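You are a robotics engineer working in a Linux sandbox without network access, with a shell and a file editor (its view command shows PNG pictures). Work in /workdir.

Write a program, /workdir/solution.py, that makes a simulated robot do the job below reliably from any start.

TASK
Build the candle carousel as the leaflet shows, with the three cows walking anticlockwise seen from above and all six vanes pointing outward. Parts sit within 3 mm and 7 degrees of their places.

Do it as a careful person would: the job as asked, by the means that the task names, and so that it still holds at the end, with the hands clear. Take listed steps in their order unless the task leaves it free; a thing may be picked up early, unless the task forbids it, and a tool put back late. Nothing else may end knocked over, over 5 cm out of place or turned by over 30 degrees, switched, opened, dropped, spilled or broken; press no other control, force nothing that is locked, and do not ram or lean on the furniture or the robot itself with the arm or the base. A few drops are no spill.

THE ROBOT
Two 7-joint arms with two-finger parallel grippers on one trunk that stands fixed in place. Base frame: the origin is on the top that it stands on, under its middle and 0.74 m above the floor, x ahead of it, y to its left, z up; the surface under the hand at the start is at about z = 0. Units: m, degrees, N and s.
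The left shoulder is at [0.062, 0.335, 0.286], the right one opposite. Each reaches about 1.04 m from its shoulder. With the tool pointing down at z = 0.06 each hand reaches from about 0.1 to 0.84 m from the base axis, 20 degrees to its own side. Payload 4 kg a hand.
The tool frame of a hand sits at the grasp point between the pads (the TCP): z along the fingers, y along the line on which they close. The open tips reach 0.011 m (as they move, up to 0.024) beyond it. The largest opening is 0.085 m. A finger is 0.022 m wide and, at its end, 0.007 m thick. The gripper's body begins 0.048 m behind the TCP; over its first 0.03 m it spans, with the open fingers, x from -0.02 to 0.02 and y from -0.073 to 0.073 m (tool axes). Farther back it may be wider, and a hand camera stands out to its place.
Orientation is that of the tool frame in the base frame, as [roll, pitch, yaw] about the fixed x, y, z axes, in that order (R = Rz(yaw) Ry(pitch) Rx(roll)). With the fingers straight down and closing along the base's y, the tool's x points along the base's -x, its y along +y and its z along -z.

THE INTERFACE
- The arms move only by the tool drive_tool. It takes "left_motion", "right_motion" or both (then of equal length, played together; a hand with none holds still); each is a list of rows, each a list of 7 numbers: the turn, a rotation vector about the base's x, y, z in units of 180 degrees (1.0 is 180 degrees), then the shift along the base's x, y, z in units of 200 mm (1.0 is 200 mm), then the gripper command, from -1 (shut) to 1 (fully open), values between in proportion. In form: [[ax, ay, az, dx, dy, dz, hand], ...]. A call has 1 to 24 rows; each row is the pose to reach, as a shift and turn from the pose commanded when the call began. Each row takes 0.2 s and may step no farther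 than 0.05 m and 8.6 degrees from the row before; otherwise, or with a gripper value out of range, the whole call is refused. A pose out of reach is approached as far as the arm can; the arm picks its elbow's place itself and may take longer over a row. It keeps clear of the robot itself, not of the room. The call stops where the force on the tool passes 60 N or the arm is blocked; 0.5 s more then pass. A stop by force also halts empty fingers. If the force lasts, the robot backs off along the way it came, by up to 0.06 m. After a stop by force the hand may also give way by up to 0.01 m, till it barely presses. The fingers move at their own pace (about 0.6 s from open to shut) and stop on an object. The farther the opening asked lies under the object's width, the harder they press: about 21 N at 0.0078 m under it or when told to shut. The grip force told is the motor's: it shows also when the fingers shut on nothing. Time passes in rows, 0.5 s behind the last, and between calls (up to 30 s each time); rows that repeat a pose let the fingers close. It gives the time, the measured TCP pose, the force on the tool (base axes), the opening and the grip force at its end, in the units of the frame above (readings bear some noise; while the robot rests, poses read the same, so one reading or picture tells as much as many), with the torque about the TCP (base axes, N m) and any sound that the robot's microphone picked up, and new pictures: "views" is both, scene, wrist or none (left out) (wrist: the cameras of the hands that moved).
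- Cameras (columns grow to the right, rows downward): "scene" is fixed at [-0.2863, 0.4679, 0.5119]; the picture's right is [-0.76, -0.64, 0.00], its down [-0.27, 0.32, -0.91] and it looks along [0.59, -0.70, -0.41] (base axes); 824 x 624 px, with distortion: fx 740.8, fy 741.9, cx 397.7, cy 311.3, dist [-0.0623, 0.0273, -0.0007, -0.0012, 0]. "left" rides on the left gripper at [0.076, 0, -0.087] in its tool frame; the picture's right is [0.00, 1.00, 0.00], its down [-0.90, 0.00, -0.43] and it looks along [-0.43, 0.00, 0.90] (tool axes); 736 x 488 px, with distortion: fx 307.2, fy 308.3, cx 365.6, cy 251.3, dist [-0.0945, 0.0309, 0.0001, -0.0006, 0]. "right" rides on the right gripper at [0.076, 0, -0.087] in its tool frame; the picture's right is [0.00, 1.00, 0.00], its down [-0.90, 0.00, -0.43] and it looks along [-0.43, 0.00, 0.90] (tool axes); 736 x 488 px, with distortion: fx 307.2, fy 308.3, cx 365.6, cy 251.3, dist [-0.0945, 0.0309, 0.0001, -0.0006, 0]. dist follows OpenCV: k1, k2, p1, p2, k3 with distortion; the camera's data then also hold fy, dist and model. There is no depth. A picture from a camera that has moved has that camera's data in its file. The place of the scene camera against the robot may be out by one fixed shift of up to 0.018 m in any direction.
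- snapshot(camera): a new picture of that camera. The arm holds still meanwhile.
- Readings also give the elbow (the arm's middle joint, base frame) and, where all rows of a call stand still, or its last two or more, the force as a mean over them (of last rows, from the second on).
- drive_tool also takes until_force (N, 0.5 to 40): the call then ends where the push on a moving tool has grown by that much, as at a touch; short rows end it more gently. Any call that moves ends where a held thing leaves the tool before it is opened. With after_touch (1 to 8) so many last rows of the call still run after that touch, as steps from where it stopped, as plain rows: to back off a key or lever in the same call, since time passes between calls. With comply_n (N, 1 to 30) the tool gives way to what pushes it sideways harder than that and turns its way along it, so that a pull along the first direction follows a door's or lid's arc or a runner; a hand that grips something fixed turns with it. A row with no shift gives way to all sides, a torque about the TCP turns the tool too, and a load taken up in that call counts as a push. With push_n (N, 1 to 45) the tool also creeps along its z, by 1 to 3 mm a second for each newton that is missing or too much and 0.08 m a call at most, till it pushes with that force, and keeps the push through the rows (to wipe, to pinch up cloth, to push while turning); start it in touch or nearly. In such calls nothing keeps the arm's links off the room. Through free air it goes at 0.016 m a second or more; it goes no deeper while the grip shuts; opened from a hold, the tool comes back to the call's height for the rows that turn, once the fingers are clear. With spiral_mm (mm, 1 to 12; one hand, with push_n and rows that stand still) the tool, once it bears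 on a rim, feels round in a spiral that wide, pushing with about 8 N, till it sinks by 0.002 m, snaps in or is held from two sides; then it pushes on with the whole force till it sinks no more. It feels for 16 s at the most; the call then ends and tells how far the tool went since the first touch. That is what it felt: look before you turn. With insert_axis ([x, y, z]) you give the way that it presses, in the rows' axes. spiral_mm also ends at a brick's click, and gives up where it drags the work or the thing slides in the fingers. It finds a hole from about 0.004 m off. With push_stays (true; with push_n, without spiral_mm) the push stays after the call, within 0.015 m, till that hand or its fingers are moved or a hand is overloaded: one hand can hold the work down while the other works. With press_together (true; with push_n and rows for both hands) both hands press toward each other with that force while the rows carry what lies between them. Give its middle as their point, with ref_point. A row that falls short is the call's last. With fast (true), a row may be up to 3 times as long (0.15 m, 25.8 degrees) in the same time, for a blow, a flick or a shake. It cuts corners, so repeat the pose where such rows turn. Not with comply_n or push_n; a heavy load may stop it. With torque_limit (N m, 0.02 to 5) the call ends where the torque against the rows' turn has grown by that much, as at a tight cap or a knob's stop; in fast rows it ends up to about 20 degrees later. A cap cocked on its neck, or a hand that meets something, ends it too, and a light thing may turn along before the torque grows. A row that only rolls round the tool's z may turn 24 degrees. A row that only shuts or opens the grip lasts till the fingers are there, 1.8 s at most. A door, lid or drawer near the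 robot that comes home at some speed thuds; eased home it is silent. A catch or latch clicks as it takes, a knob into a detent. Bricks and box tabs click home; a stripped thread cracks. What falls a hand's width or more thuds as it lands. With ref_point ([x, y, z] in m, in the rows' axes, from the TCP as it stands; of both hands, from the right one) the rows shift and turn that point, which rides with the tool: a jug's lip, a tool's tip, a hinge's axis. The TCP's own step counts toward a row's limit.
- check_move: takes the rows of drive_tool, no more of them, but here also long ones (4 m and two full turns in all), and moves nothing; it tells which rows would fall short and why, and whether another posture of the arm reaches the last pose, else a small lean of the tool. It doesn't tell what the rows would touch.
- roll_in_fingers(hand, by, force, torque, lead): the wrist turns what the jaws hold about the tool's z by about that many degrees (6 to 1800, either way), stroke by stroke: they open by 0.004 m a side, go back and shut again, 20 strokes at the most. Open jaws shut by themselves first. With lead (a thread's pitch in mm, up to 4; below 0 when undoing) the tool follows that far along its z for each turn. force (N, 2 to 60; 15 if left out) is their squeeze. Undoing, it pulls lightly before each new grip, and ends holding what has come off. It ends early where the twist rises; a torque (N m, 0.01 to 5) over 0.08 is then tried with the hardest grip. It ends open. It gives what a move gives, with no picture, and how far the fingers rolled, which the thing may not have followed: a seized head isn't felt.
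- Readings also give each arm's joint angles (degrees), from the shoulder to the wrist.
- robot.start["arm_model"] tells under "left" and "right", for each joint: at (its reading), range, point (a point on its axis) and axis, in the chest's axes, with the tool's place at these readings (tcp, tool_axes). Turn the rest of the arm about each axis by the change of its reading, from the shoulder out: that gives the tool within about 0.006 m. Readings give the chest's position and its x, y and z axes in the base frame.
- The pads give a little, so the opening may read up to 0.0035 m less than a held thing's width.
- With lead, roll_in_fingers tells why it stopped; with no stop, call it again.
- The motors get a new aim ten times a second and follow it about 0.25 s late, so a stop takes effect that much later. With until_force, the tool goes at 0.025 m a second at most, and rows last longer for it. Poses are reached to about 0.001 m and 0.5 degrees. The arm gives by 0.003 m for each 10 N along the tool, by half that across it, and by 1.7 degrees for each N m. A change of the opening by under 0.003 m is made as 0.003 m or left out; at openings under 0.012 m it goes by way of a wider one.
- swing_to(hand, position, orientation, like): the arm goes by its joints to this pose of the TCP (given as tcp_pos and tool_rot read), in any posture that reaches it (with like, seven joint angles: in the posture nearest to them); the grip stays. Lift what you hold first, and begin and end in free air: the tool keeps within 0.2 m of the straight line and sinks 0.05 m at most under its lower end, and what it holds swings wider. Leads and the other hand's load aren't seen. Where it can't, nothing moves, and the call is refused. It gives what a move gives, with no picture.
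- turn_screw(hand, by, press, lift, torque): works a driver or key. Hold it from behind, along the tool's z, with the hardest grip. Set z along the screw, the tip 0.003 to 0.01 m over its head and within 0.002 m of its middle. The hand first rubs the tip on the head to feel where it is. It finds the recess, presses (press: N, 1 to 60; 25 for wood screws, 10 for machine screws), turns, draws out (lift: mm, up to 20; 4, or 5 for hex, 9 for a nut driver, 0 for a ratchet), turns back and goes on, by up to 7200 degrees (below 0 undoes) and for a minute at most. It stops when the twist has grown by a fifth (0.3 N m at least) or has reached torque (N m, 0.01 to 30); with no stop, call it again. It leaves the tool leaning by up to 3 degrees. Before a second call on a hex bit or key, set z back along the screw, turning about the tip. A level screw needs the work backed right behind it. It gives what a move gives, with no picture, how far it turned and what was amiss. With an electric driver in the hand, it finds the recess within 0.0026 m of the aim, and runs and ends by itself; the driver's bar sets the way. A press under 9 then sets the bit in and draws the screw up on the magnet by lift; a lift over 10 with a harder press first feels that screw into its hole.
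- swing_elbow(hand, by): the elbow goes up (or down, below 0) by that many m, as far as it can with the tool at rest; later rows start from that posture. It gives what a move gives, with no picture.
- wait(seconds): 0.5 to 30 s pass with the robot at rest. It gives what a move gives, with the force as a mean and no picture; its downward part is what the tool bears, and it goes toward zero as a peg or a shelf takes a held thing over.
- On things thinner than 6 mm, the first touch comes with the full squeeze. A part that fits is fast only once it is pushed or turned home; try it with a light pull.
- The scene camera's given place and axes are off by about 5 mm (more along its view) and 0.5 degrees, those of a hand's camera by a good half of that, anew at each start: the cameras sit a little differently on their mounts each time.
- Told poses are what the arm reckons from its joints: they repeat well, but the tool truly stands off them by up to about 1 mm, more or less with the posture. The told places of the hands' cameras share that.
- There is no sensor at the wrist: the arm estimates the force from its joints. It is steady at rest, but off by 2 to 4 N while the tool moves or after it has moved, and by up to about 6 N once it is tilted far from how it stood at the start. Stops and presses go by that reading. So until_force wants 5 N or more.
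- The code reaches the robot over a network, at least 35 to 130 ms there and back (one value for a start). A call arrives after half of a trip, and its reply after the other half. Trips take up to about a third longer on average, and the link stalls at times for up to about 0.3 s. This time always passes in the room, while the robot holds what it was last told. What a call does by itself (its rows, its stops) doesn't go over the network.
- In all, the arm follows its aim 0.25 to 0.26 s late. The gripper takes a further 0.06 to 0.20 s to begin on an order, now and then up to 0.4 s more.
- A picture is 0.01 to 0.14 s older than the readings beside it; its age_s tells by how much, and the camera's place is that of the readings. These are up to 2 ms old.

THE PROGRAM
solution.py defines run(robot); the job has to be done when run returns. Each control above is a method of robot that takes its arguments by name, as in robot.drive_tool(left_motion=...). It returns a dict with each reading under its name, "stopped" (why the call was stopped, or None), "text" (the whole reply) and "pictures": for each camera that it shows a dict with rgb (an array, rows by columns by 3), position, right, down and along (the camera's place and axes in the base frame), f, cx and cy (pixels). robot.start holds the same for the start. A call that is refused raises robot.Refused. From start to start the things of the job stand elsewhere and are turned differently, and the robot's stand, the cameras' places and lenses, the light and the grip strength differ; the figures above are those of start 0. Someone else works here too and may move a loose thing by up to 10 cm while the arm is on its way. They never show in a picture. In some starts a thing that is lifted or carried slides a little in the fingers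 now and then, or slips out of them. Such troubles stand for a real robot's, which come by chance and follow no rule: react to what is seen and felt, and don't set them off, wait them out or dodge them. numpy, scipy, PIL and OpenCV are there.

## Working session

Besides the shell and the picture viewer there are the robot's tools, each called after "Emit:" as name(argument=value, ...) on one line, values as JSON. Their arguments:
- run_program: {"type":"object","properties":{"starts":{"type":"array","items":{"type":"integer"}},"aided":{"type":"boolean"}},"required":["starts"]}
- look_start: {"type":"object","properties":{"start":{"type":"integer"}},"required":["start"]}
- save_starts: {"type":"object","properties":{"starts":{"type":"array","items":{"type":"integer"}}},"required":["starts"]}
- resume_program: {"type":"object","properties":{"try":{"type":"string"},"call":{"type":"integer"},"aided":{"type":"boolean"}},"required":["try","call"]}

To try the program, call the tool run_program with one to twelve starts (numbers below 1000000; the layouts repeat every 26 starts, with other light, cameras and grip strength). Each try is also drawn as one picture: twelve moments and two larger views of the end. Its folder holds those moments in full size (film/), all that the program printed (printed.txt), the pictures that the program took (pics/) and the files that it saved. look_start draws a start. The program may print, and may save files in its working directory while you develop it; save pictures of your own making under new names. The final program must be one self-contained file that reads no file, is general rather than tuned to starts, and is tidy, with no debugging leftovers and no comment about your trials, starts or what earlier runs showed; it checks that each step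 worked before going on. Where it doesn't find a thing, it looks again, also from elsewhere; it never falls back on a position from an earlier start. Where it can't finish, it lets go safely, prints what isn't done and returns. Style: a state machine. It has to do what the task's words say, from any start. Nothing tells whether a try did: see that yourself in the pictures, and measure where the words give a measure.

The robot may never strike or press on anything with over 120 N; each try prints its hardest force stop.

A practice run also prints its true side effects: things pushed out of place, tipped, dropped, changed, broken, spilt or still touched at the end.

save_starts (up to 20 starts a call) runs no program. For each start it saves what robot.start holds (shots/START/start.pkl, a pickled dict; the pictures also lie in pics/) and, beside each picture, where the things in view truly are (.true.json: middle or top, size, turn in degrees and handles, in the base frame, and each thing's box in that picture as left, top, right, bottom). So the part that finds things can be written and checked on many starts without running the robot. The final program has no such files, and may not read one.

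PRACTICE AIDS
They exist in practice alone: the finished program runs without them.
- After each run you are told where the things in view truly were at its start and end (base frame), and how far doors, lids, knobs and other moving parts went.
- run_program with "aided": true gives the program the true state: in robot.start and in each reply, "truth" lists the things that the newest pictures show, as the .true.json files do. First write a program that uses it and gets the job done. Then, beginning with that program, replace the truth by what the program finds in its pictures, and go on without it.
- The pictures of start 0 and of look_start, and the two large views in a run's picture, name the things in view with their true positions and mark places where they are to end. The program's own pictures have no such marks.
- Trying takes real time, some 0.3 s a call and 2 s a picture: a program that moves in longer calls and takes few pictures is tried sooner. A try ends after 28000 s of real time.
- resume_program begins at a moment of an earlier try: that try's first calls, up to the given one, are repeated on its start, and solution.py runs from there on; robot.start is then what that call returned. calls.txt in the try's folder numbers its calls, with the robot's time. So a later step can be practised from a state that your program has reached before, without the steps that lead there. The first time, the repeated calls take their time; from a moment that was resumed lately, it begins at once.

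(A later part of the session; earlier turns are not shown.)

```bash
cd /workdir && cat src/l_plan.py
```

```text
# ------------------------------------------------------------------ choosing grasps, postures and places

PASS_COST = 2.0
HOVER = 4 * MM
Pick = collections.namedtuple("Pick", "cost hand part grasp posture to_build")
Fitting = collections.namedtuple("Fitting", "cost seat same grasp posture")
Meeting = collections.namedtuple("Meeting", "cost grasp giving taking")
Resting = collections.namedtuple("Resting", "cost place posture")


def cheapest(options, count=1, usable=bool):
    """The cheapest usable one of the first so many options that are not None, or else of the next so many."""
    options, found = filter(None, options), None
    for _ in range(3):
        found = found or next(filter(usable, sorted(itertools.islice(options, count), key=lambda option: option[0])[:4]), None)
    return found


def posture_for(hand, poses, world):
    """The cost of the best posture at the first pose from which straight moves reach the others, and that posture."""
    for q, cost in itertools.islice(zip(*hand.postures(poses[0], world)), 5):
        if hand.follow(q, poses[1:], world) is not None:
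            return 0.3 * cost, q
    return None


class Planner:
    def __init__(self, scene, hands):
        self.scene, self.hands = scene, hands
        self.tried, self.takers_for = [], {}

    def room_for(self, hand, *without):
        """The world of one hand while the other is parked."""
        return self.scene.solids(*without) + hand.other.solids(hand.other.parked(), hand_solids(OPEN)).grown(0.01)

    def next_pick(self):
        """The pick that brings the job on: of a part that is due, or else of one that is in its way."""
        scene, kind = self.scene, self.scene.open_seats()[0].kind
        on_site, centre = scene.on_site(), scene.of(BASE)[0].place[:3, 3]
        due = [part for part in scene.loose() if part.kind is kind]
        if not due:
            raise Trouble(f"no {kind.name} was found")
        free = [part for part in scene.loose() if not scene.lying_on(part)]
        ready = [part for part in due if part in free and on_site in ([], [part])]
        ready.sort(key=lambda part: self.pick_costs(part, scene.solids(part)).min() + 10 * norm(part.middle - centre))
        plan = cheapest((self.pick(part, True) for part in ready), 2)
        if plan:
            return plan
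        covering = [other for part in on_site or due for other in scene.lying_on(part)]
        hindering = (other for part in on_site or due for other in self.hindering(part, not on_site))
        in_the_way = itertools.chain(sorted(on_site + covering, key=lambda part: part not in free), hindering, due)
        return cheapest(self.pick(part, False) for part in in_the_way)

    def hindering(self, part, to_build):
        """The loose neighbours of a part without which it could be picked up."""
        things = self.scene.things
        near = [other for other in self.scene.loose() if other is not part and clearance(part.kind.solids, part.place, other.solids(), 0.1)[0] < 0.08]
        for other in sorted(near, key=lambda other: norm(other.middle - part.middle)):
            self.scene.things = [thing for thing in things if thing is not other]
            freed = self.pick(part, to_build)
            self.scene.things = things
            if freed:
                yield other

    def goals(self, part):
        return [(seat, same) for seat in self.scene.open_seats() if seat.kind is part.kind for same in same_places(part.kind)]

    def fitting_costs(self, part, grasps):
        """For each goal and grasp, what speaks against building the part in so."""
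        goals, world = self.goals(part), self.scene.solids(part)
        costs = np.full((len(goals), len(grasps)), np.inf)
        for row, (seat, same) in zip(costs, goals):
            row[grasps.final] = grasps[grasps.final].building(part.kind, self.scene.goal(seat) @ same, world)
        return costs

    def takers(self, part):
        """Grasps worth passing the part to, and for each hand what it costs to build it in by way of each."""
        key = part.kind, len(self.scene.built)
        if key not in self.takers_for:
            grasps, world = grasps_of(part.kind), self.scene.solids(part)
            final = grasps[grasps.final]
            costs = final.costs + np.min([final.building(part.kind, self.scene.goal(seat), world) for seat in self.scene.open_seats()], 0)
            last = final[final.best(costs, 3, 60)]
            takers = last + grasps[grasps.best(grasps.costs, 1)]
            rests = np.full((2, len(takers)), np.inf)
            for side, i in itertools.product(range(2), range(len(last))):
                fitting = self.fitting(self.hands[side], part, last[i])
                rests[side, i] = fitting.cost if fitting else np.inf
            steps = takers.passing(takers) + takers.costs + PASS_COST
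            for _ in range(2):
                rests = np.minimum(rests, (steps + rests[::-1, None]).min(2))
            self.takers_for[key] = takers, rests + takers.costs + PASS_COST
        return self.takers_for[key]

    def pick_costs(self, part, world):
        grasps = grasps_of(part.kind)
        costs = grasps.costs + grasps.strain(part.place, world)
        tools = part.place @ grasps.tools
        for tool in self.tried:
            costs += 2 * ((norm(tools[:, :3, 3] - tool[:3, 3]) < 0.015) & (np.abs(tools[:, :3, 1] @ tool[:3, 1]) > 0.9)
                          & (tools[:, :3, 2] @ tool[:3, 2] > 0.9))
        return costs

    def pick(self, part, to_build):
        """The best way to pick up a part, with a view to building it in or only to moving it aside."""
        costs = self.pick_costs(part, self.scene.solids(part))
        chosen = grasps_of(part.kind).best(costs, 4, 160)
        grasps, costs = grasps_of(part.kind)[chosen], costs[chosen]

        def option(hand, i, rest, direct):
            tool, world = part.place @ grasps.tools[i], self.room_for(hand, part)
            entry = way_out(tool, -tool[:3, 2], hand_solids(grasps.openings[i]), self.scene.solids(), STAND_OFF)
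            found = posture_for(hand, [entry, tool, shift(0.06 * Z) @ tool], world)
            if found and direct:
                fitting = self.fitting(hand, part, grasps[i])
                found, rest = fitting and found, fitting and fitting.cost
            return found and Pick(costs[i] + found[0] + rest, hand, part, grasps[i], found[1], to_build)

        def best(rests, direct=False):
            order = sorted(np.argwhere(np.isfinite(rests)), key=lambda pair: costs[pair[1]] + rests[pair[0], pair[1]])
            return cheapest((option(self.hands[side], i, rests[side, i], direct) for side, i in order), 10,
                            lambda pick: pick.hand.route(pick.posture, self.room_for(pick.hand)))

        if not to_build or not len(grasps):
            return best(np.zeros((2, len(grasps))))
        plan = best(np.tile(self.fitting_costs(part, grasps).min(0), (2, 1)), True)
        if plan and plan.cost < costs[0] + PASS_COST + 2:
            return plan
        takers, rests = self.takers(part)
        return cheapest([plan, best((grasps.passing(takers) + rests[::-1, None]).min(2) + 0.5)], 2)

    def fitting(self, hand, part, grasp, now=False):
        """The best seat for a part that is held so, and the posture over it; for now, with a free way there."""
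        narrow = Grasps(grasp.tools, grasp.widths, np.minimum(grasp.widths + 4 * MM, OPEN), grasp.costs, grasp.final)
        grasps = grasp + narrow
        goals, costs, world = self.goals(part), self.fitting_costs(part, grasps) + [0, 0.3], self.room_for(hand, part)
        loaded = hand_solids(grasp.widths[0]) + part.kind.solids.at(inverse(grasp.tools[0]))

        def option(k, i):
            seat, same = goals[k]
            tool = self.scene.goal(seat) @ same @ grasp.tools[0]
            entry = way_out(self.scene.mouths(seat)[0] @ same @ grasp.tools[0], Z, loaded, world, 0.02)
            found = posture_for(hand, [entry, tool, tool @ shift(-STAND_OFF * Z)], world)
            return found and Fitting(costs[k, i] + found[0], seat, same, grasps[i], found[1])

        best = costs.min(1)
        return cheapest((option(k, costs[k].argmin()) for k in np.argsort(best)[:np.isfinite(best).sum()]), 6,
                        lambda fitting: not now or hand.route(fitting.posture, world))

    def passing(self, giver):
        """The best way to pass on the part in a hand."""
        takers, rests = self.takers(giver.part)
        costs = giver.grasp.passing(takers)[0] + rests[self.hands.index(giver.other)]
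        return cheapest((self.meeting(giver, takers[i], costs[i]) for i in takers.best(costs, 1, 16)), 3)

    def meeting(self, giver, grasp, cost):
        """Where the hands can meet, low over the work top and with each arm on its own side."""
        taker, world = giver.other, self.scene.solids(giver.part)
        give, take = giver.grasp.tools[0], grasp.tools[0]
        apart = give[:3, 2] - take[:3, 2]
        upward = -give[:3, 2] - take[:3, 2] + 0.05 * give[:3, 0]
        own = frame(upward, apart, (give[:3, 3] + take[:3, 3]) / 2)
        spots = np.array(list(itertools.product((0.24, 0.32), (-0.1, 0.02, 0.1, 0.18), (0.09, 0.13, 0.18, 0.24, 0.3),
                                                (-35, 0, 35), (-40, -20, 0, 20, 40), (-20, 0, 20))))
        side = 90 if taker.side == "left" else -90
        places = np.array([upright(spot[:3], side + spot[3]) @ turn(X, spot[4]) @ turn(Y, spot[5]) for spot in spots]) @ inverse(own)
        stand_off = take @ shift(-1.6 * STAND_OFF * Z)
        both = join([giver.hand().at(give), giver.hand().at(give @ shift(-STAND_OFF * Z)),
                     hand_solids(grasp.openings[0]).at(take), hand_solids(grasp.openings[0]).at(stand_off)])
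        over_base = norm(spots[:, :2] - self.scene.of(BASE)[0].place[:2, 3]) < 0.12
        wishes = 5 * spots[:, 2] + np.abs(spots[:, 3:]) @ [0.004, 0.005, 0.006] + over_base + np.abs(spots[:, 1] - 0.05)
        wishes[clearance(both, places, world, 0.03) < 0.025] = np.inf

        def option(k):
            giving = posture_for(giver, [places[k] @ give, places[k] @ give @ shift(-STAND_OFF * Z)], world + taker.column)
            if giving:
                taking = posture_for(taker, [places[k] @ stand_off, places[k] @ take], world + giver.solids(giving[1], PALM))
                return taking and Meeting(cost + 0.5 * (wishes[k] + giving[0] + taking[0]), grasp, giving[1], taking[1])

        return cheapest(map(option, np.argsort(wishes)[:min(np.isfinite(wishes).sum(), 80)]), 8,
                        lambda meeting: giver.route(meeting.giving, self.room_for(giver, giver.part)))

    def resting(self, hand):
        """A free place on the work top for the part in a hand, which keeps its lie if the hand is over it; a pillar is tipped over."""
        part, scene = hand.part, self.scene
        loaded, world = hand.hand().at(hand.grasp.tools[0]), self.room_for(hand, part)
        lies = [pose(part.place[:3, :3]) @ shift(-part.shape.middle)]
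        if hand.tool[2, 2] > -0.5:
            lies = [align(hand.tool[:3, 2], -Z) @ lies[0]]
        if part.kind is PILLAR and abs(part.place[2, 2]) > 0.5:
            lies = [turn(level(degrees), 65) @ lies[0] for degrees in range(0, 360, 90)]
        lies = [shift((0.1 + MM - clearance(loaded, shift(0.1 * Z) @ lie, TABLE, 1)[0]) * Z) @ lie for lie in lies]
        spots = np.array(list(itertools.product(np.arange(0.12, 0.46, 0.02), np.arange(scene.wall + 0.12, 0.3, 0.02), [0], range(0, 360, 45))))
        places = (np.array([upright(spot[:3], spot[3]) for spot in spots])[:, None] @ np.array(lies)).reshape(-1, 4, 4)
        standing_about = join([scene.room(), hand.column, hand.other.column] + [thing.solids() for thing in scene.others(part)])
        gaps = clearance(part.kind.solids, places, standing_about, 0.05)
        from_site = norm(places[:, :2, 3] - scene.of(BASE)[0].place[:2, 3])
        costs = 60 * (0.05 - gaps) + 30 * np.maximum(0.19 - from_site, 0) + 3 * norm(places[:, :2, 3] - [0.28, 0])
        costs[gaps < 0.008] = np.inf

        def option(k):
            tool, strain = places[k] @ hand.grasp.tools[0], hand.grasp.strain(shift(2 * MM * Z) @ places[k], world, 100)[0]
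            found = np.isfinite(strain) and posture_for(hand, [way_out(tool, Z, hand.hand(), world, 0.03), tool, tool @ shift(-STAND_OFF * Z)], world)
            return found and Resting(costs[k] + strain + found[0], places[k], found[1])

        return cheapest(map(option, np.argsort(costs)[:min(np.isfinite(costs).sum(), 400)]), 12, lambda resting: hand.route(resting.posture, world))

    def lookout(self, holder, seat):
        """A posture of the free arm from which its camera sees the held part go into its seat."""
        watcher, part = holder.other, holder.part
        goal = self.scene.goal(seat)
        lift = part.middle[2] - apply(goal, part.shape.middle)[2]
        seated = shift(-lift * Z) @ holder.tool
        things = self.scene.solids(part)
        swept = join([holder.hand().at(holder.tool), holder.hand().at(seated), hand_solids(holder.grasp.openings[0]).at(seated @ shift(-STAND_OFF * Z))])
        world = things + swept + holder.solids()
        hover = shift((seat.depth + HOVER) * Z)
        centre = goal[:3, 3] + (seat.depth / 2 + HOVER) * Z
        marks = apply(hover @ shift(-lift * Z) @ part.place, part.shape.patches[0][::2])
        weights = 1 / np.maximum(norm(marks - centre), 0.015)
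        hiding = Hulls.around(hand_solids(holder.width).at(hover @ seated) + join(thing.solids() for thing in self.scene.others(part)))
        own_sight = unit((apply(hover @ seated, CAMERA[:3, 3]) - centre) * [1, 1, 0])
        tools, wishes = [], []
        for azimuth, elevation in itertools.product(range(0, 360, 15), (20, 30, 42, 54)):
            way = unit(level(azimuth) + math.tan(math.radians(elevation)) * Z)
            wish = 5 * np.average(hiding.hide(marks, centre + 0.17 * way, 2 * MM), weights=weights) + 1.5 * (way @ own_sight) ** 2 + elevation / 50
            for distance, aside, roll in itertools.product((0.14, 0.17, 0.21), ((0, -22), (0, 0), (28, -10), (-28, -10)), range(0, 360, 45)):
                camera = frame(-way, np.cross(Z, way), centre + distance * way) @ turn(Z, roll) @ turn(X, aside[1]) @ turn(Y, aside[0])
                tools.append(camera @ inverse(CAMERA))
                wishes.append(wish + 8 * distance)
        tools = np.array(tools)
        wishes = np.array(wishes) + (np.arccos(-tools[:, 2, 2]) / 1.1) ** 2
        wrists = tools[:, :3, 3] - 0.3 * tools[:, :3, 2]
        own_side = (wrists - centre) @ unit(watcher.kin.shoulder - holder.kin.shoulder)
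        wishes += 3 * np.maximum(norm(wrists - watcher.kin.shoulder) - 0.5, 0) + 5 * np.maximum(0.12 - own_side, 0)
        order = np.argsort(wishes)[:3000]
        order = order[clearance(watcher.hand(), tools[order], world, 0.02) > 0.015]

        def option(k):
            found = posture_for(watcher, tools[k:k + 1], world)
            return found and (wishes[k] + found[0], found[1])

        found = cheapest(map(option, order[:600]), 16, lambda found: watcher.route(found[1], watcher.surroundings()))
        return found[1] if found else watcher.parked()
```

```bash
cd /workdir && cat src/m_build.py
```

```text
# ------------------------------------------------------------------ the job, as a state machine

MOST_TROUBLES, MOST_PICKS = 40, 70
UNSEEN = block((0, -1, 0), (0.6, 1, 0.18))
UNSEEN_LEAFLETS = block((0, -1, 0), (0.1, 1, 0.33)).at(shift(0.45 * X) @ turn(Y, 35))
# Where the cameras stand to see the whole work top: x, y, the heading they look toward, and their lean from straight down.
OUTLOOKS = {"left": [(0.31, 0.2, 15, 15), (0.3, 0, 10, 15), (0.33, 0.04, 90, 20), (0.2, 0.06, 90, 20), (0.29, 0.18, 180, 24), (0.3, 0.03, 180, 25)],
            "right": [(0.3, -0.31, 15, 15), (0.28, -0.12, -15, 15), (0.33, -0.2, -90, 25), (0.21, -0.18, -90, 20), (0.28, -0.08, 180, 24),
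                      (0.3, -0.28, 180, 24)]}
ENTERED = 3.5 * MM
PECKS = [0 * X] * 2 + [radius * MM * level(degrees + 60 * radius) for radius in (0.7, 1.3) for degrees in (0, 180, 90, 270)]


class Builder:
    """Each state does one step, checks it and returns the next state."""

    def __init__(self, robot):
        self.link, self.scene = Link(robot), Scene()
        self.hands = left, right = [Hand(self.link, side, self.scene) for side in ("left", "right")]
        left.other, right.other = right, left
        self.planner, self.random = Planner(self.scene, self.hands), np.random.default_rng(0)
        self.plan, self.to_build, self.surveyed = None, True, False
        self.troubles = self.picks = self.passes = self.setbacks = 0

    @property
    def holder(self):
        return next((hand for hand in self.hands if hand.part), None)

    def run(self, state):
        while state:
            try:
                state = state()
            except Trouble as trouble:
                print(f"Setback: {trouble}.")
                self.troubles += 1
                state = self.recover if self.troubles < MOST_TROUBLES else self.give_up

    # ---- states

    def survey(self):
        """Look over the whole work top, from other places after every setback."""
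        scene = self.scene
        views = self.look_around(OUTLOOKS)
        if not scene.things:
            scene.find_room(views)
        back, middle = scene.of(LEAFLET)[0].place[:2, 3]
        views += self.look_around({"right": [(back - 0.05, scene.wall + 0.12, 180, 5), (back - 0.12, scene.wall + 0.14, 90, 0)],
                                   "left": [(back - 0.05, 0.2, 180, 5), (back - 0.04, middle, 180, 5)]})
        scene.take_stock(views)
        self.surveyed = True
        return self.choose

    def choose(self):
        if not self.scene.open_seats():
            return self.finish if self.surveyed else self.survey
        if self.picks >= MOST_PICKS:
            return self.give_up
        self.plan = self.planner.next_pick()
        if not self.plan:
            raise Trouble(f"no {self.scene.open_seats()[0].kind.name} can be reached")
        return self.pick

    def pick(self):
        _, hand, part, grasp, posture, self.to_build = self.plan
        self.picks, self.passes, self.setbacks, self.surveyed = self.picks + 1, 0, 0, False
        hand.other.park()
        hand.bring(posture, grasp.openings[0])
        before = part.place
        self.sight(hand, part, 3, 1.5 * MM)
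        distance, angle = difference(before @ grasp.tools[0], part.place @ grasp.tools[0])
        if distance > 5 * MM or angle > 10 or not np.isfinite(grasp.strain(part.place, self.scene.solids(part).grown(-MM), 80)[0]):
            return self.choose
        tool = part.place @ grasp.tools[0]
        self.planner.tried.append(tool)
        hand.reach(tool @ shift(-STAND_OFF * Z))
        hand.reach(tool)
        hand.shut(grasp)
        hand.hold(part, grasp)
        hand.leave(Z, 0.03)
        return self.examine

    def examine(self):
        """See how the part sits in the fingers, and choose what to do with it."""
        hand = self.holder
        self.measure(hand.part, [hand])
        if self.to_build and self.setbacks < 3:
            self.plan = self.planner.fitting(hand, hand.part, hand.grasp, True)
            if self.plan:
                return self.carry
            self.plan = self.planner.passing(hand) if self.passes < 4 else None
            if self.plan:
                return self.pass_on
        return self.lay_down

    def pass_on(self):
        """Give the part to the other hand, which takes it in a better way."""
        giver, (_, grasp, giving, taking) = self.holder, self.plan
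        taker, part = giver.other, giver.part
        self.passes += 1
        if giver.route(giving, giver.surroundings()) is None:
            taker.park()
        giver.go(giving)
        taker.bring(taking, grasp.openings[0])
        self.measure(part, [giver, taker])
        taker.reach(part.place @ grasp.tools[0] @ shift(-0.03 * Z))
        self.measure(part, [taker, giver])
        taker.reach(part.place @ grasp.tools[0])
        taker.shut(grasp)
        taker.hold(part, grasp)
        giver.let_go()
        giver.back_off()
        return self.examine

    def carry(self):
        """Bring the part over its seat, and the other hand's camera beside it."""
        hand, (_, seat, same, grasp, posture) = self.holder, self.plan
        hand.grasp = grasp
        hand.other.park()
        hand.go(posture)
        hand.other.set_fingers(0.02)
        hand.other.go(self.planner.lookout(hand, seat))
        self.measure(hand.part, [hand, hand.other], seat)
        if not np.isfinite(hand.grasp.strain(self.scene.goal(seat) @ same, self.scene.solids(hand.part).grown(-MM))[0]):
            raise Trouble(f"the {hand.part.kind.name} has shifted in the fingers")
        hand.reach(shift(2 * HOVER * Z) @ self.scene.mouths(seat)[0] @ same @ hand.grasp.tools[0])
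        return self.insert

    def insert(self):
        hand, seat = self.holder, self.plan.seat
        for gate in range(len(self.scene.mouths(seat))):
            if not any(self.enter(gate, aside) for aside in PECKS):
                raise Trouble(f"the {hand.part.kind.name} does not go in")
        return self.release

    def release(self):
        hand, seat = self.holder, self.plan.seat
        part = hand.part
        hand.let_go()
        hand.back_off()
        self.measure(part, [hand, hand.other], seat)
        if not self.scene.sits(part, seat):
            raise Trouble(f"the {part.kind.name} does not sit in its place")
        self.scene.built[seat] = part
        return self.choose

    def lay_down(self):
        hand = self.holder
        part, self.plan = hand.part, self.planner.resting(hand)
        if not self.plan:
            raise Trouble(f"there is no room for the {part.kind.name}")
        hand.other.park()
        hand.go(self.plan.posture)
        self.measure(part, [hand])
        hand.reach(shift(6 * MM * Z) @ self.plan.place @ hand.grasp.tools[0])
        hand.lower(9 * MM, 1.1 * MM)
        hand.let_go()
        hand.back_off()
        if self.setbacks:
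            return self.survey
        self.sight(hand, part, 10, 3 * MM)
        return self.choose

    def recover(self):
        """Get both hands clear, then go on with the part that is still held or look at everything afresh."""
        self.setbacks += 1
        for hand in sorted(self.hands, key=lambda hand: hand is self.holder):
            hand.aim = hand.tool
            if hand.part and self.setbacks > 5:
                hand.put_down()
            if not hand.part and hand.opening == 0:
                hand.set_fingers(hand.width + 0.01)
            if clearance(hand.hand(), hand.tool, hand.surroundings())[0] < 0.012:
                hand.leave(Z if hand.part or self.setbacks % 2 == 0 else -hand.tool[:3, 2], 0.03)
        if self.holder:
            return self.examine if self.setbacks < 4 else self.lay_down
        return self.survey

    def finish(self):
        for hand in self.hands:
            hand.park()
        print("The carousel is built.")

    def give_up(self):
        for hand in self.hands:
            with contextlib.suppress(Trouble):
                hand.aim = hand.tool
                if hand.part:
                    hand.put_down()
                hand.set_fingers(hand.width + 0.01)
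                hand.back_off()
                hand.park()
        missing = collections.Counter(seat.kind.name for seat in itertools.chain(*STEPS) if seat not in self.scene.built)
        print("Not built in:", ", ".join(f"{count} x {name}" for name, count in missing.items()) or "nothing, but the last check failed")

    # ---- what the states share

    def look_around(self, outlooks):
        views, unseen = [], UNSEEN if self.scene.things else UNSEEN + UNSEEN_LEAFLETS
        for side, spots in outlooks.items():
            hand = next(hand for hand in self.hands if hand.side == side)
            hand.other.park(unseen)
            spots = spots + self.random.uniform(-1, 1, (len(spots), 4)) * [0.03, 0.03, 20, 4] * min(self.troubles, 1)
            tools = [shift((x, y, 0.35)) @ frame(-Z, -level(toward)) @ turn(Y, -lean) @ turn(Z, 90) @ inverse(CAMERA) for x, y, toward, lean in spots]
            world = hand.surroundings() + unseen
            tools = [tool for tool in tools if clearance(hand_solids(OPEN), tool, world)[0] > 0.005]
            while tools:
                options = [(costs[0] + 0.3 * np.abs(q[0] - hand.joints).max(), k, q[0])
                           for k, (q, costs) in enumerate(hand.postures(tool, world) for tool in tools) if len(q)]
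                found = cheapest(options, len(options), lambda option: hand.route(option[2], world))
                if not found:
                    break
                del tools[found[1]]
                hand.bring(found[2], OPEN, unseen)
                views.append(hand.look())
        return views

    def sight(self, hand, part, degrees, metres):
        """Find a part that lies near its believed place, and make sure that it is not the other way round."""
        views, others, best = [hand.look()], self.scene.others(part), None
        for twin in (np.eye(4), *part.kind.twins):
            found = Thing(part.kind, (best or part).place @ twin)
            track([found], [Belief(found.place, degrees, metres, shift(found.middle))], views, others)
            best = found if merit(found) > merit(best) + 0.15 else best
        if best.support < 0.4 or best.cover < -0.1:
            raise Trouble(f"the {part.kind.name} is not where it was expected")
        part.place = best.place

    def measure(self, part, hands, seat=None, afresh=True):
        """Fit a part, and what it is to go onto, to the pictures of these hands. Unless it is done afresh,
        nothing has touched them since the last time."""
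        holder, views = self.holder, [hand.look() for hand in hands]
        carriers = [self.scene.parent(seat), *(self.scene.of(PLATTER) if seat.kind is CROSSBAR else [])] if seat else []
        things, before, doubt = [part, *carriers], [thing.place for thing in carriers], 1 + self.setbacks if afresh else 0.25
        beliefs = [holder.belief(doubt) if holder else Belief(part.place, 3, 1.5 * MM, shift(part.middle))]
        beliefs += [Belief(thing.place, (0.2, 0.2, 1) if thing.kind is BASE else (1, 1, 5), MM if afresh else 0.3 * MM) for thing in carriers]
        if afresh:
            track(things, beliefs, views, self.scene.others(*things), views[1:])
        else:
            fit(things, beliefs, views, self.scene.others(*things), FINE, views[1:])
        if min(thing.support for thing in things) < 0.4:
            for thing, belief in zip(things, beliefs):
                thing.place = belief.place
            raise Trouble(f"the {part.kind.name} cannot be made out")
        for thing, place in zip(carriers, before):
            self.scene.carry_along(thing, place, *carriers)
        if holder:
            holder.hold(part, holder.grasp)

    def line_up(self, gate, aside):
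        """Steer the held part to just over a mouth. Each move scatters a little, so the aim is the mean of what the looks ask for."""
        hand, (_, seat, same, _, _), looks = self.holder, self.plan, 0
        for attempt in range(6):
            self.measure(hand.part, [hand, hand.other], seat, not attempt)
            wanted, place = shift(HOVER * Z + aside) @ self.scene.mouths(seat)[gate], hand.part.place @ inverse(same)
            miss = apply(wanted, seat.corners) - apply(place, seat.corners)
            off = norm(miss[:, :2]).max()
            if attempt and off < (0.3 + 0.05 * attempt) * MM and abs(miss[0, 2]) < 2 * MM and difference(wanted, place)[1] < 1.2 or attempt == 5:
                return
            looks = looks + 1 if off < MM and abs(miss[0, 2]) < 2 * MM else 1
            hand.hop(between(hand.aim, wanted @ inverse(place) @ hand.aim, 1 / looks))

    def enter(self, gate, aside):
        """One attempt to lower the held part into a mouth; if it stops on the rim, it is lifted again."""
        hand, (_, seat, same, _, _) = self.holder, self.plan
        self.line_up(gate, aside)
        mouths, start = self.scene.mouths(seat), hand.aim

        def depth():
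            return mouths[gate][2, 3] - (hand.part.place @ inverse(same))[2, 3]

        hand.lower(ENTERED + MM - depth(), 1.1 * MM)
        if depth() < ENTERED:
            hand.slide(start, 3 * MM)
            return False
        if gate == len(mouths) - 1:
            hand.lower(seat.depth + 4 * MM - depth(), 1.8 * MM)
            hand.slide(shift(MM * Z) @ hand.aim)
        return True


def run(robot):
    builder = Builder(robot)
    builder.run(builder.survey)
```

```bash
cd /workdir && cat src/i_scene.py src/k_hand.py
```

```text
# ------------------------------------------------------------------ the leaflet's steps, and what is known of the work top

class Seat:
    """Where a part belongs on the part that carries it, how far it slides in to get there, and the
    outermost point of it that has to meet a hole or a peg."""

    def __init__(self, kind, parent, offset, depth, corner):
        self.kind, self.parent, self.offset, self.depth = kind, parent, offset, depth * MM
        self.corners = MM * np.array(corner) * [[1, 1, 1], [-1, -1, 1]]


PLATTER_HEIGHT, HUB_HEIGHT = 23.6, 130
STEPS = ([Seat(PLATTER, BASE, upright(PLATTER_HEIGHT * MM * Z, 30), 12, (0, 0, -16))],
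         [Seat(COW, PLATTER, turn(Z, a) @ upright(MM * np.array([SLOT_RADIUS, 0, PLATTER_TOP]), 90), 9, (7, 0, -9)) for a in (0, 120, 240)],
         [Seat(PILLAR, BASE, shift(MM * np.array([r, 0, BASE_TOP])), 11, (0, 0, -11)) for r in (SOCKET_RADIUS, -SOCKET_RADIUS)],
         [Seat(CANDLE, BASE, shift(MM * np.array([0, r, BASE_TOP])), 12, (0, 0, -12)) for r in (SOCKET_RADIUS, -SOCKET_RADIUS)],
         [Seat(CROSSBAR, BASE, shift((BASE_TOP + PILLAR_SHOULDER) * MM * Z), 11, (SOCKET_RADIUS, 0, 0))],
         [Seat(HUB, PLATTER, upright(HUB_HEIGHT * MM * Z, -30), 12, (0, 0, 0))],
         [Seat(VANE, HUB, turn(Z, a) @ shift(MM * np.array([VANE_RADIUS, 0, HUB_TOP])), 8.6, (3, 3, -8.6)) for a in range(0, 360, 60)])
PARTS = {step[0].kind: len(step) for step in STEPS}
SEARCH_ORDER = (BASE, RACK, CANDLE_TRAY, PILLAR_TRAY, PLATTER, PILLAR, HUB, CANDLE, CROSSBAR, FRAME, STAND, COW, VANE)
SITE = disc(0.081, (BASE_TOP + 1) * MM, 0.2)


def same_places(kind):
    """The turns of a part after which it sits in its seat just as well."""
    count = {PLATTER: 6}.get(kind, kind.symmetry or 12)
    middle = {PILLAR: PILLAR_SHOULDER / 2, CROSSBAR: 6}.get(kind)
    flips = [np.eye(4)] + ([about(middle * MM * Z, turn(X, 180))] if middle else [])
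    return [turn(Z, 360 * k / count) @ flip for flip in flips for k in range(count)]


class Scene:
    def __init__(self):
        self.things, self.built, self.wall = [], {}, -0.44

    def of(self, kind):
        return [thing for thing in self.things if thing.kind is kind]

    def others(self, *without):
        return [thing for thing in self.things if thing not in without]

    def loose(self):
        return [thing for thing in self.things if thing.kind in PARTS and thing not in self.built.values()]

    def open_seats(self):
        """The empty seats of the first step that is not done."""
        return next(filter(None, ([seat for seat in step if seat not in self.built] for step in STEPS)), [])

    def parent(self, seat):
        return self.of(seat.parent)[0]

    def goal(self, seat):
        return self.parent(seat).place @ seat.offset

    def mouths(self, seat):
        """The places on its way in at which a part meets a hole or a peg. The crossbar first meets the spindle."""
        goal = self.goal(seat)
        spindle = [pose(goal[:3, :3], apply(self.of(PLATTER)[0].place, SPINDLE_TOP * MM * Z))] if seat.kind is CROSSBAR else []
        return spindle + [goal @ shift(seat.depth * Z)]

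    def sits(self, part, seat):
        """Whether a part is home in a seat. Those that can spin there may be turned anyhow."""
        goals = [self.goal(seat) @ same for same in same_places(seat.kind)]
        off = part.middle - apply(goals[0], part.shape.middle)
        spins = part.kind in (PLATTER, HUB, PILLAR, CANDLE)
        angle = min(angle_between(goal[:3, 2], part.place[:3, 2]) if spins else difference(goal, part.place)[1] for goal in goals)
        return part.kind is seat.kind and abs(off[2]) < 2 * MM and norm(off) < 3.5 * MM and angle < 6

    def carry_along(self, thing, old_place, *without):
        """A thing has been found moved: so has all that is built on it."""
        for seat, child in self.built.items():
            if seat.parent is thing.kind and child not in without:
                before, child.place = child.place, thing.place @ inverse(old_place) @ child.place
                self.carry_along(child, before)

    def on_site(self):
        """The loose parts that lie where the carousel is to stand."""
        site = SITE.at(self.of(BASE)[0].place)
        return [part for part in self.loose() if clearance(part.kind.solids, part.place, site)[0] < 0]

    def lying_on(self, part):
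        lifted = [shift(height * Z) @ part.place for height in np.arange(0.006, 0.04, 0.004)]
        return [other for other in self.loose() if other is not part and other.middle[2] > part.place[2, 3] - 0.03
                and clearance(part.kind.solids, lifted, other.solids()).min() < -1.5 * MM]

    def room(self):
        """What stands round the work top: the robot's trunk, the walls, and the bounds of what has been seen."""
        back = min([thing.place[0, 3] for thing in self.of(LEAFLET)] + [0.51]) + 0.165
        return join([TRUNK, block((-1, self.wall - 0.2, 0), (1, self.wall, 2)), block((back, -1, 0), (1, 1, 2)),
                     block((-1, 0.66, 0), (1, 1, 2)), block((-1, -1, 0), (-0.32, 1, 2)), block((-1, -1, 1.05), (1, 1, 2))])

    def solids(self, *without):
        return join([TABLE, self.room()] + [thing.solids() for thing in self.others(*without)])

    def find_room(self, views):
        """Learn how the cameras see and sit, and where the fixed things stand."""
        for lens in {view.lens for view in views}:
            lens.table_tone = table_tone([view for view in views if view.lens is lens])
        for stages in (CALIBRATION, CALIBRATION[1:]):
            marks = []
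            for kind in (BASE, RACK, CANDLE_TRAY):
                marks.append(find_flat(kind, views, marks))
            calibrate(marks, views, marks, stages)
        self.wall, self.things = find_wall(views), find_leaflets(views)
        self.things.append(find_flat(PANE_RACK, views, self.things + marks[:2]))

    def still_there(self, thing, views):
        """Whether the pictures show a thing about where it was; its place is brought up to date."""
        others, before, built = self.others(thing), thing.place, thing in self.built.values()
        if thing.kind not in PARTS:
            there = fit([thing], [standing(thing.place, 2, 2 * MM)], views, others, ROUGH) > 0.4
        else:
            if built and thing.kind in (PLATTER, HUB):
                find_turn(thing, views, [other for other in others if other.kind not in (COW, VANE)])
            found = recognise(thing.kind, Belief(thing.place, 2, MM, shift(thing.middle)), nearest_views(views, thing.middle, 8), others, 0)
            there = (not found or found.cover > -0.1) if built else merit(found) > -0.15 and found.support > 0.5
            thing.place, thing.support = (found.place, found.support) if found and found.support > 0.5 else (before, 0)
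        self.carry_along(thing, before)
        return there

    def take_stock(self, views):
        """Keep what is still in its place, look for the rest, and note which parts are built in."""
        for thing in [thing for kind in SEARCH_ORDER for thing in self.of(kind)]:
            if not self.still_there(thing, views):
                self.things.remove(thing)
        kept = len(self.things)
        for kind in SEARCH_ORDER:
            while len(self.of(kind)) < PARTS.get(kind, 1):
                thing = self.find(kind, views)
                if not thing:
                    break
                self.things.append(thing)
        for k, thing in list(enumerate(self.things))[kept:]:
            if thing.kind in (COW, VANE) and merit(thing) < 0.3:
                again = recognise(thing.kind, anyhow(thing.kind, thing.middle, 0.008), nearest_views(views, thing.middle, 6), self.others(thing), 6000)
                self.things[k] = max(thing, again, key=merit)
        if not self.built:
            calibrate([thing for thing in self.things if thing.support > 0.6 and thing.kind is not PANE_RACK], views, self.things, FINE[:1])
        self.built = {}
        for seat in itertools.chain(*STEPS):
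            if seat.parent is BASE or any(built.kind is seat.parent for built in self.built):
                self.built.update((seat, part) for part in self.of(seat.kind) if self.sits(part, seat))

    def find(self, kind, views):
        if kind not in PARTS:
            return find_flat(kind, views, self.things)
        for seat in itertools.chain(*STEPS):
            if seat.kind is kind and self.built and self.of(seat.parent) and not any(self.sits(part, seat) for part in self.of(kind)):
                seated = Thing(kind, self.goal(seat))
                if self.still_there(seated, views):
                    return seated
        lying = find_flat(kind, views, self.things) if kind is CROSSBAR else None
        return lying if convincing(lying) else max(lying, find_loose(kind, views, self.things), key=merit)


# ------------------------------------------------------------------ an arm with its camera and what it holds

PARKED = {"left": (-10, -18, 0, 80, 0, 105), "right": (-25, -20, -25, 76, 0, 105)}
CLEAR = 0.018


def way_out(tool, direction, hand, world, least):
    """The nearest pose in a direction, at least so far off, at which the hand is well clear of the world."""
    poses = np.array([shift(step * direction) @ tool for step in np.arange(least, 0.2, 0.01)])
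    gaps = clearance(hand, poses, world, CLEAR)
    blocked = np.flatnonzero(gaps < min(gaps[0], MM) - 1e-4)
    return poses[gaps[:blocked[0] if len(blocked) else None].argmax()]


class Hand(Arm):
    def __init__(self, link, side, scene):
        super().__init__(link, side)
        self.scene, self.lens = scene, Lens(link.reading["pictures"][side])
        self.other = self.part = self.grasp = None

    def surroundings(self):
        return self.scene.solids(self.part, self.other.part) + self.other.solids().grown(0.01)

    def parked(self):
        return np.r_[np.radians(PARKED[self.side]), np.clip(self.joints[6], -2.5, 2.5)]

    def go(self, q, *unseen):
        if difference(self.kin.tool_at(q), self.tool)[0] > 0.01 or np.abs(q - self.joints).max() > 0.2:
            self.travel(q, join([self.surroundings(), *unseen]))

    def bring(self, q, opening, *unseen):
        """Take the empty hand somewhere, with the fingers no wider on the way than they have to be."""
        if opening < self.opening:
            self.set_fingers(opening)
        self.go(q, *unseen)
        if opening > self.opening:
            self.set_fingers(opening)

    def park(self, *unseen):
        self.go(self.parked(), *unseen)

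    def moved(self):
        if self.part:
            self.part.place = self.tool @ inverse(self.grasp.tools[0])
            if not self.has(self.grasp):
                name, self.grasp.widths[0] = self.part.kind.name, self.width
                if self.width < MM:
                    self.forget()
                raise Trouble(f"the {name} slipped in the {self.side} hand")

    def has(self, grasp):
        return abs(self.width - grasp.widths[0]) < 4 * MM

    def hold(self, part, grasp):
        """Note how the part sits in the fingers now."""
        self.part, self.grasp = part, Grasps([inverse(part.place) @ self.tool], *map(np.copy, grasp.columns[1:]))
        self.load = part.kind.solids.at(inverse(self.grasp.tools[0]))

    def belief(self, doubt):
        """How the held part may have moved: the pads let it slide and turn only between them."""
        pads = self.tool @ shift((tip_reach(self.width) - 5 * MM) * Z)
        return Belief(self.part.place, doubt * np.array([2, 6, 2]), doubt * MM * np.array([1.5, 0.7, 1.5]), pads)

    def forget(self):
        self.part, self.grasp, self.load = None, None, Solids()

    def shut(self, grasp):
        self.set_fingers(0)
        if not self.has(grasp):
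            raise Trouble(f"the {self.side} hand shut to {self.width / MM:.0f} mm instead of {grasp.widths[0] / MM:.0f}")

    def let_go(self):
        opening = max(self.grasp.openings[0], self.width + 4 * MM)
        self.forget()
        self.set_fingers(opening)

    def reach(self, target, pace=0.005):
        """Move straight, feeling for anything in the way."""
        if self.slide(target, pace, until_force=8):
            raise Trouble(f"the {self.side} hand met something")

    def hop(self, target):
        """Go to a pose that is very near by way of one above it, since the joints stick over short ways."""
        if self.drive([shift(2.5 * MM * Z) @ target] * 2 + [target]):
            raise Trouble(f"the {self.side} hand was stopped")

    def lower(self, most, lag):
        """Go down in small steps till something bears the hand, so that it stays so far over its aim."""
        start = self.aim
        for depth in np.linspace(0, most, math.ceil(max(most, 0) / (1.3 * MM)) + 1)[1:]:
            if self.drive([shift(-depth * Z) @ start]):
                raise Trouble(f"the {self.side} hand was stopped")
            if self.tool[2, 3] - start[2, 3] + depth > lag:
                return

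    def leave(self, direction, least):
        """Move straight till the hand is well clear of everything."""
        if self.slide(way_out(self.aim, direction, self.hand(), self.surroundings(), least), 0.012):
            raise Trouble(f"the {self.side} hand was stopped as it left")

    def back_off(self):
        self.leave(-self.tool[:3, 2], STAND_OFF)

    def put_down(self):
        """Set what is held on whatever is under it."""
        self.slide(shift(-self.tool[2, 3] * Z) @ self.aim, 0.003, until_force=6)
        self.let_go()

    def look(self):
        picture = self.link.call("snapshot", camera=self.side)["pictures"][self.side]
        own = (finger_solids(self.width).grown(MM) + PALM.only([1])).at(self.tool)
        return View(self.lens, picture, own + self.other.solids(hand=hand_solids(self.other.width).grown(MM)))
```

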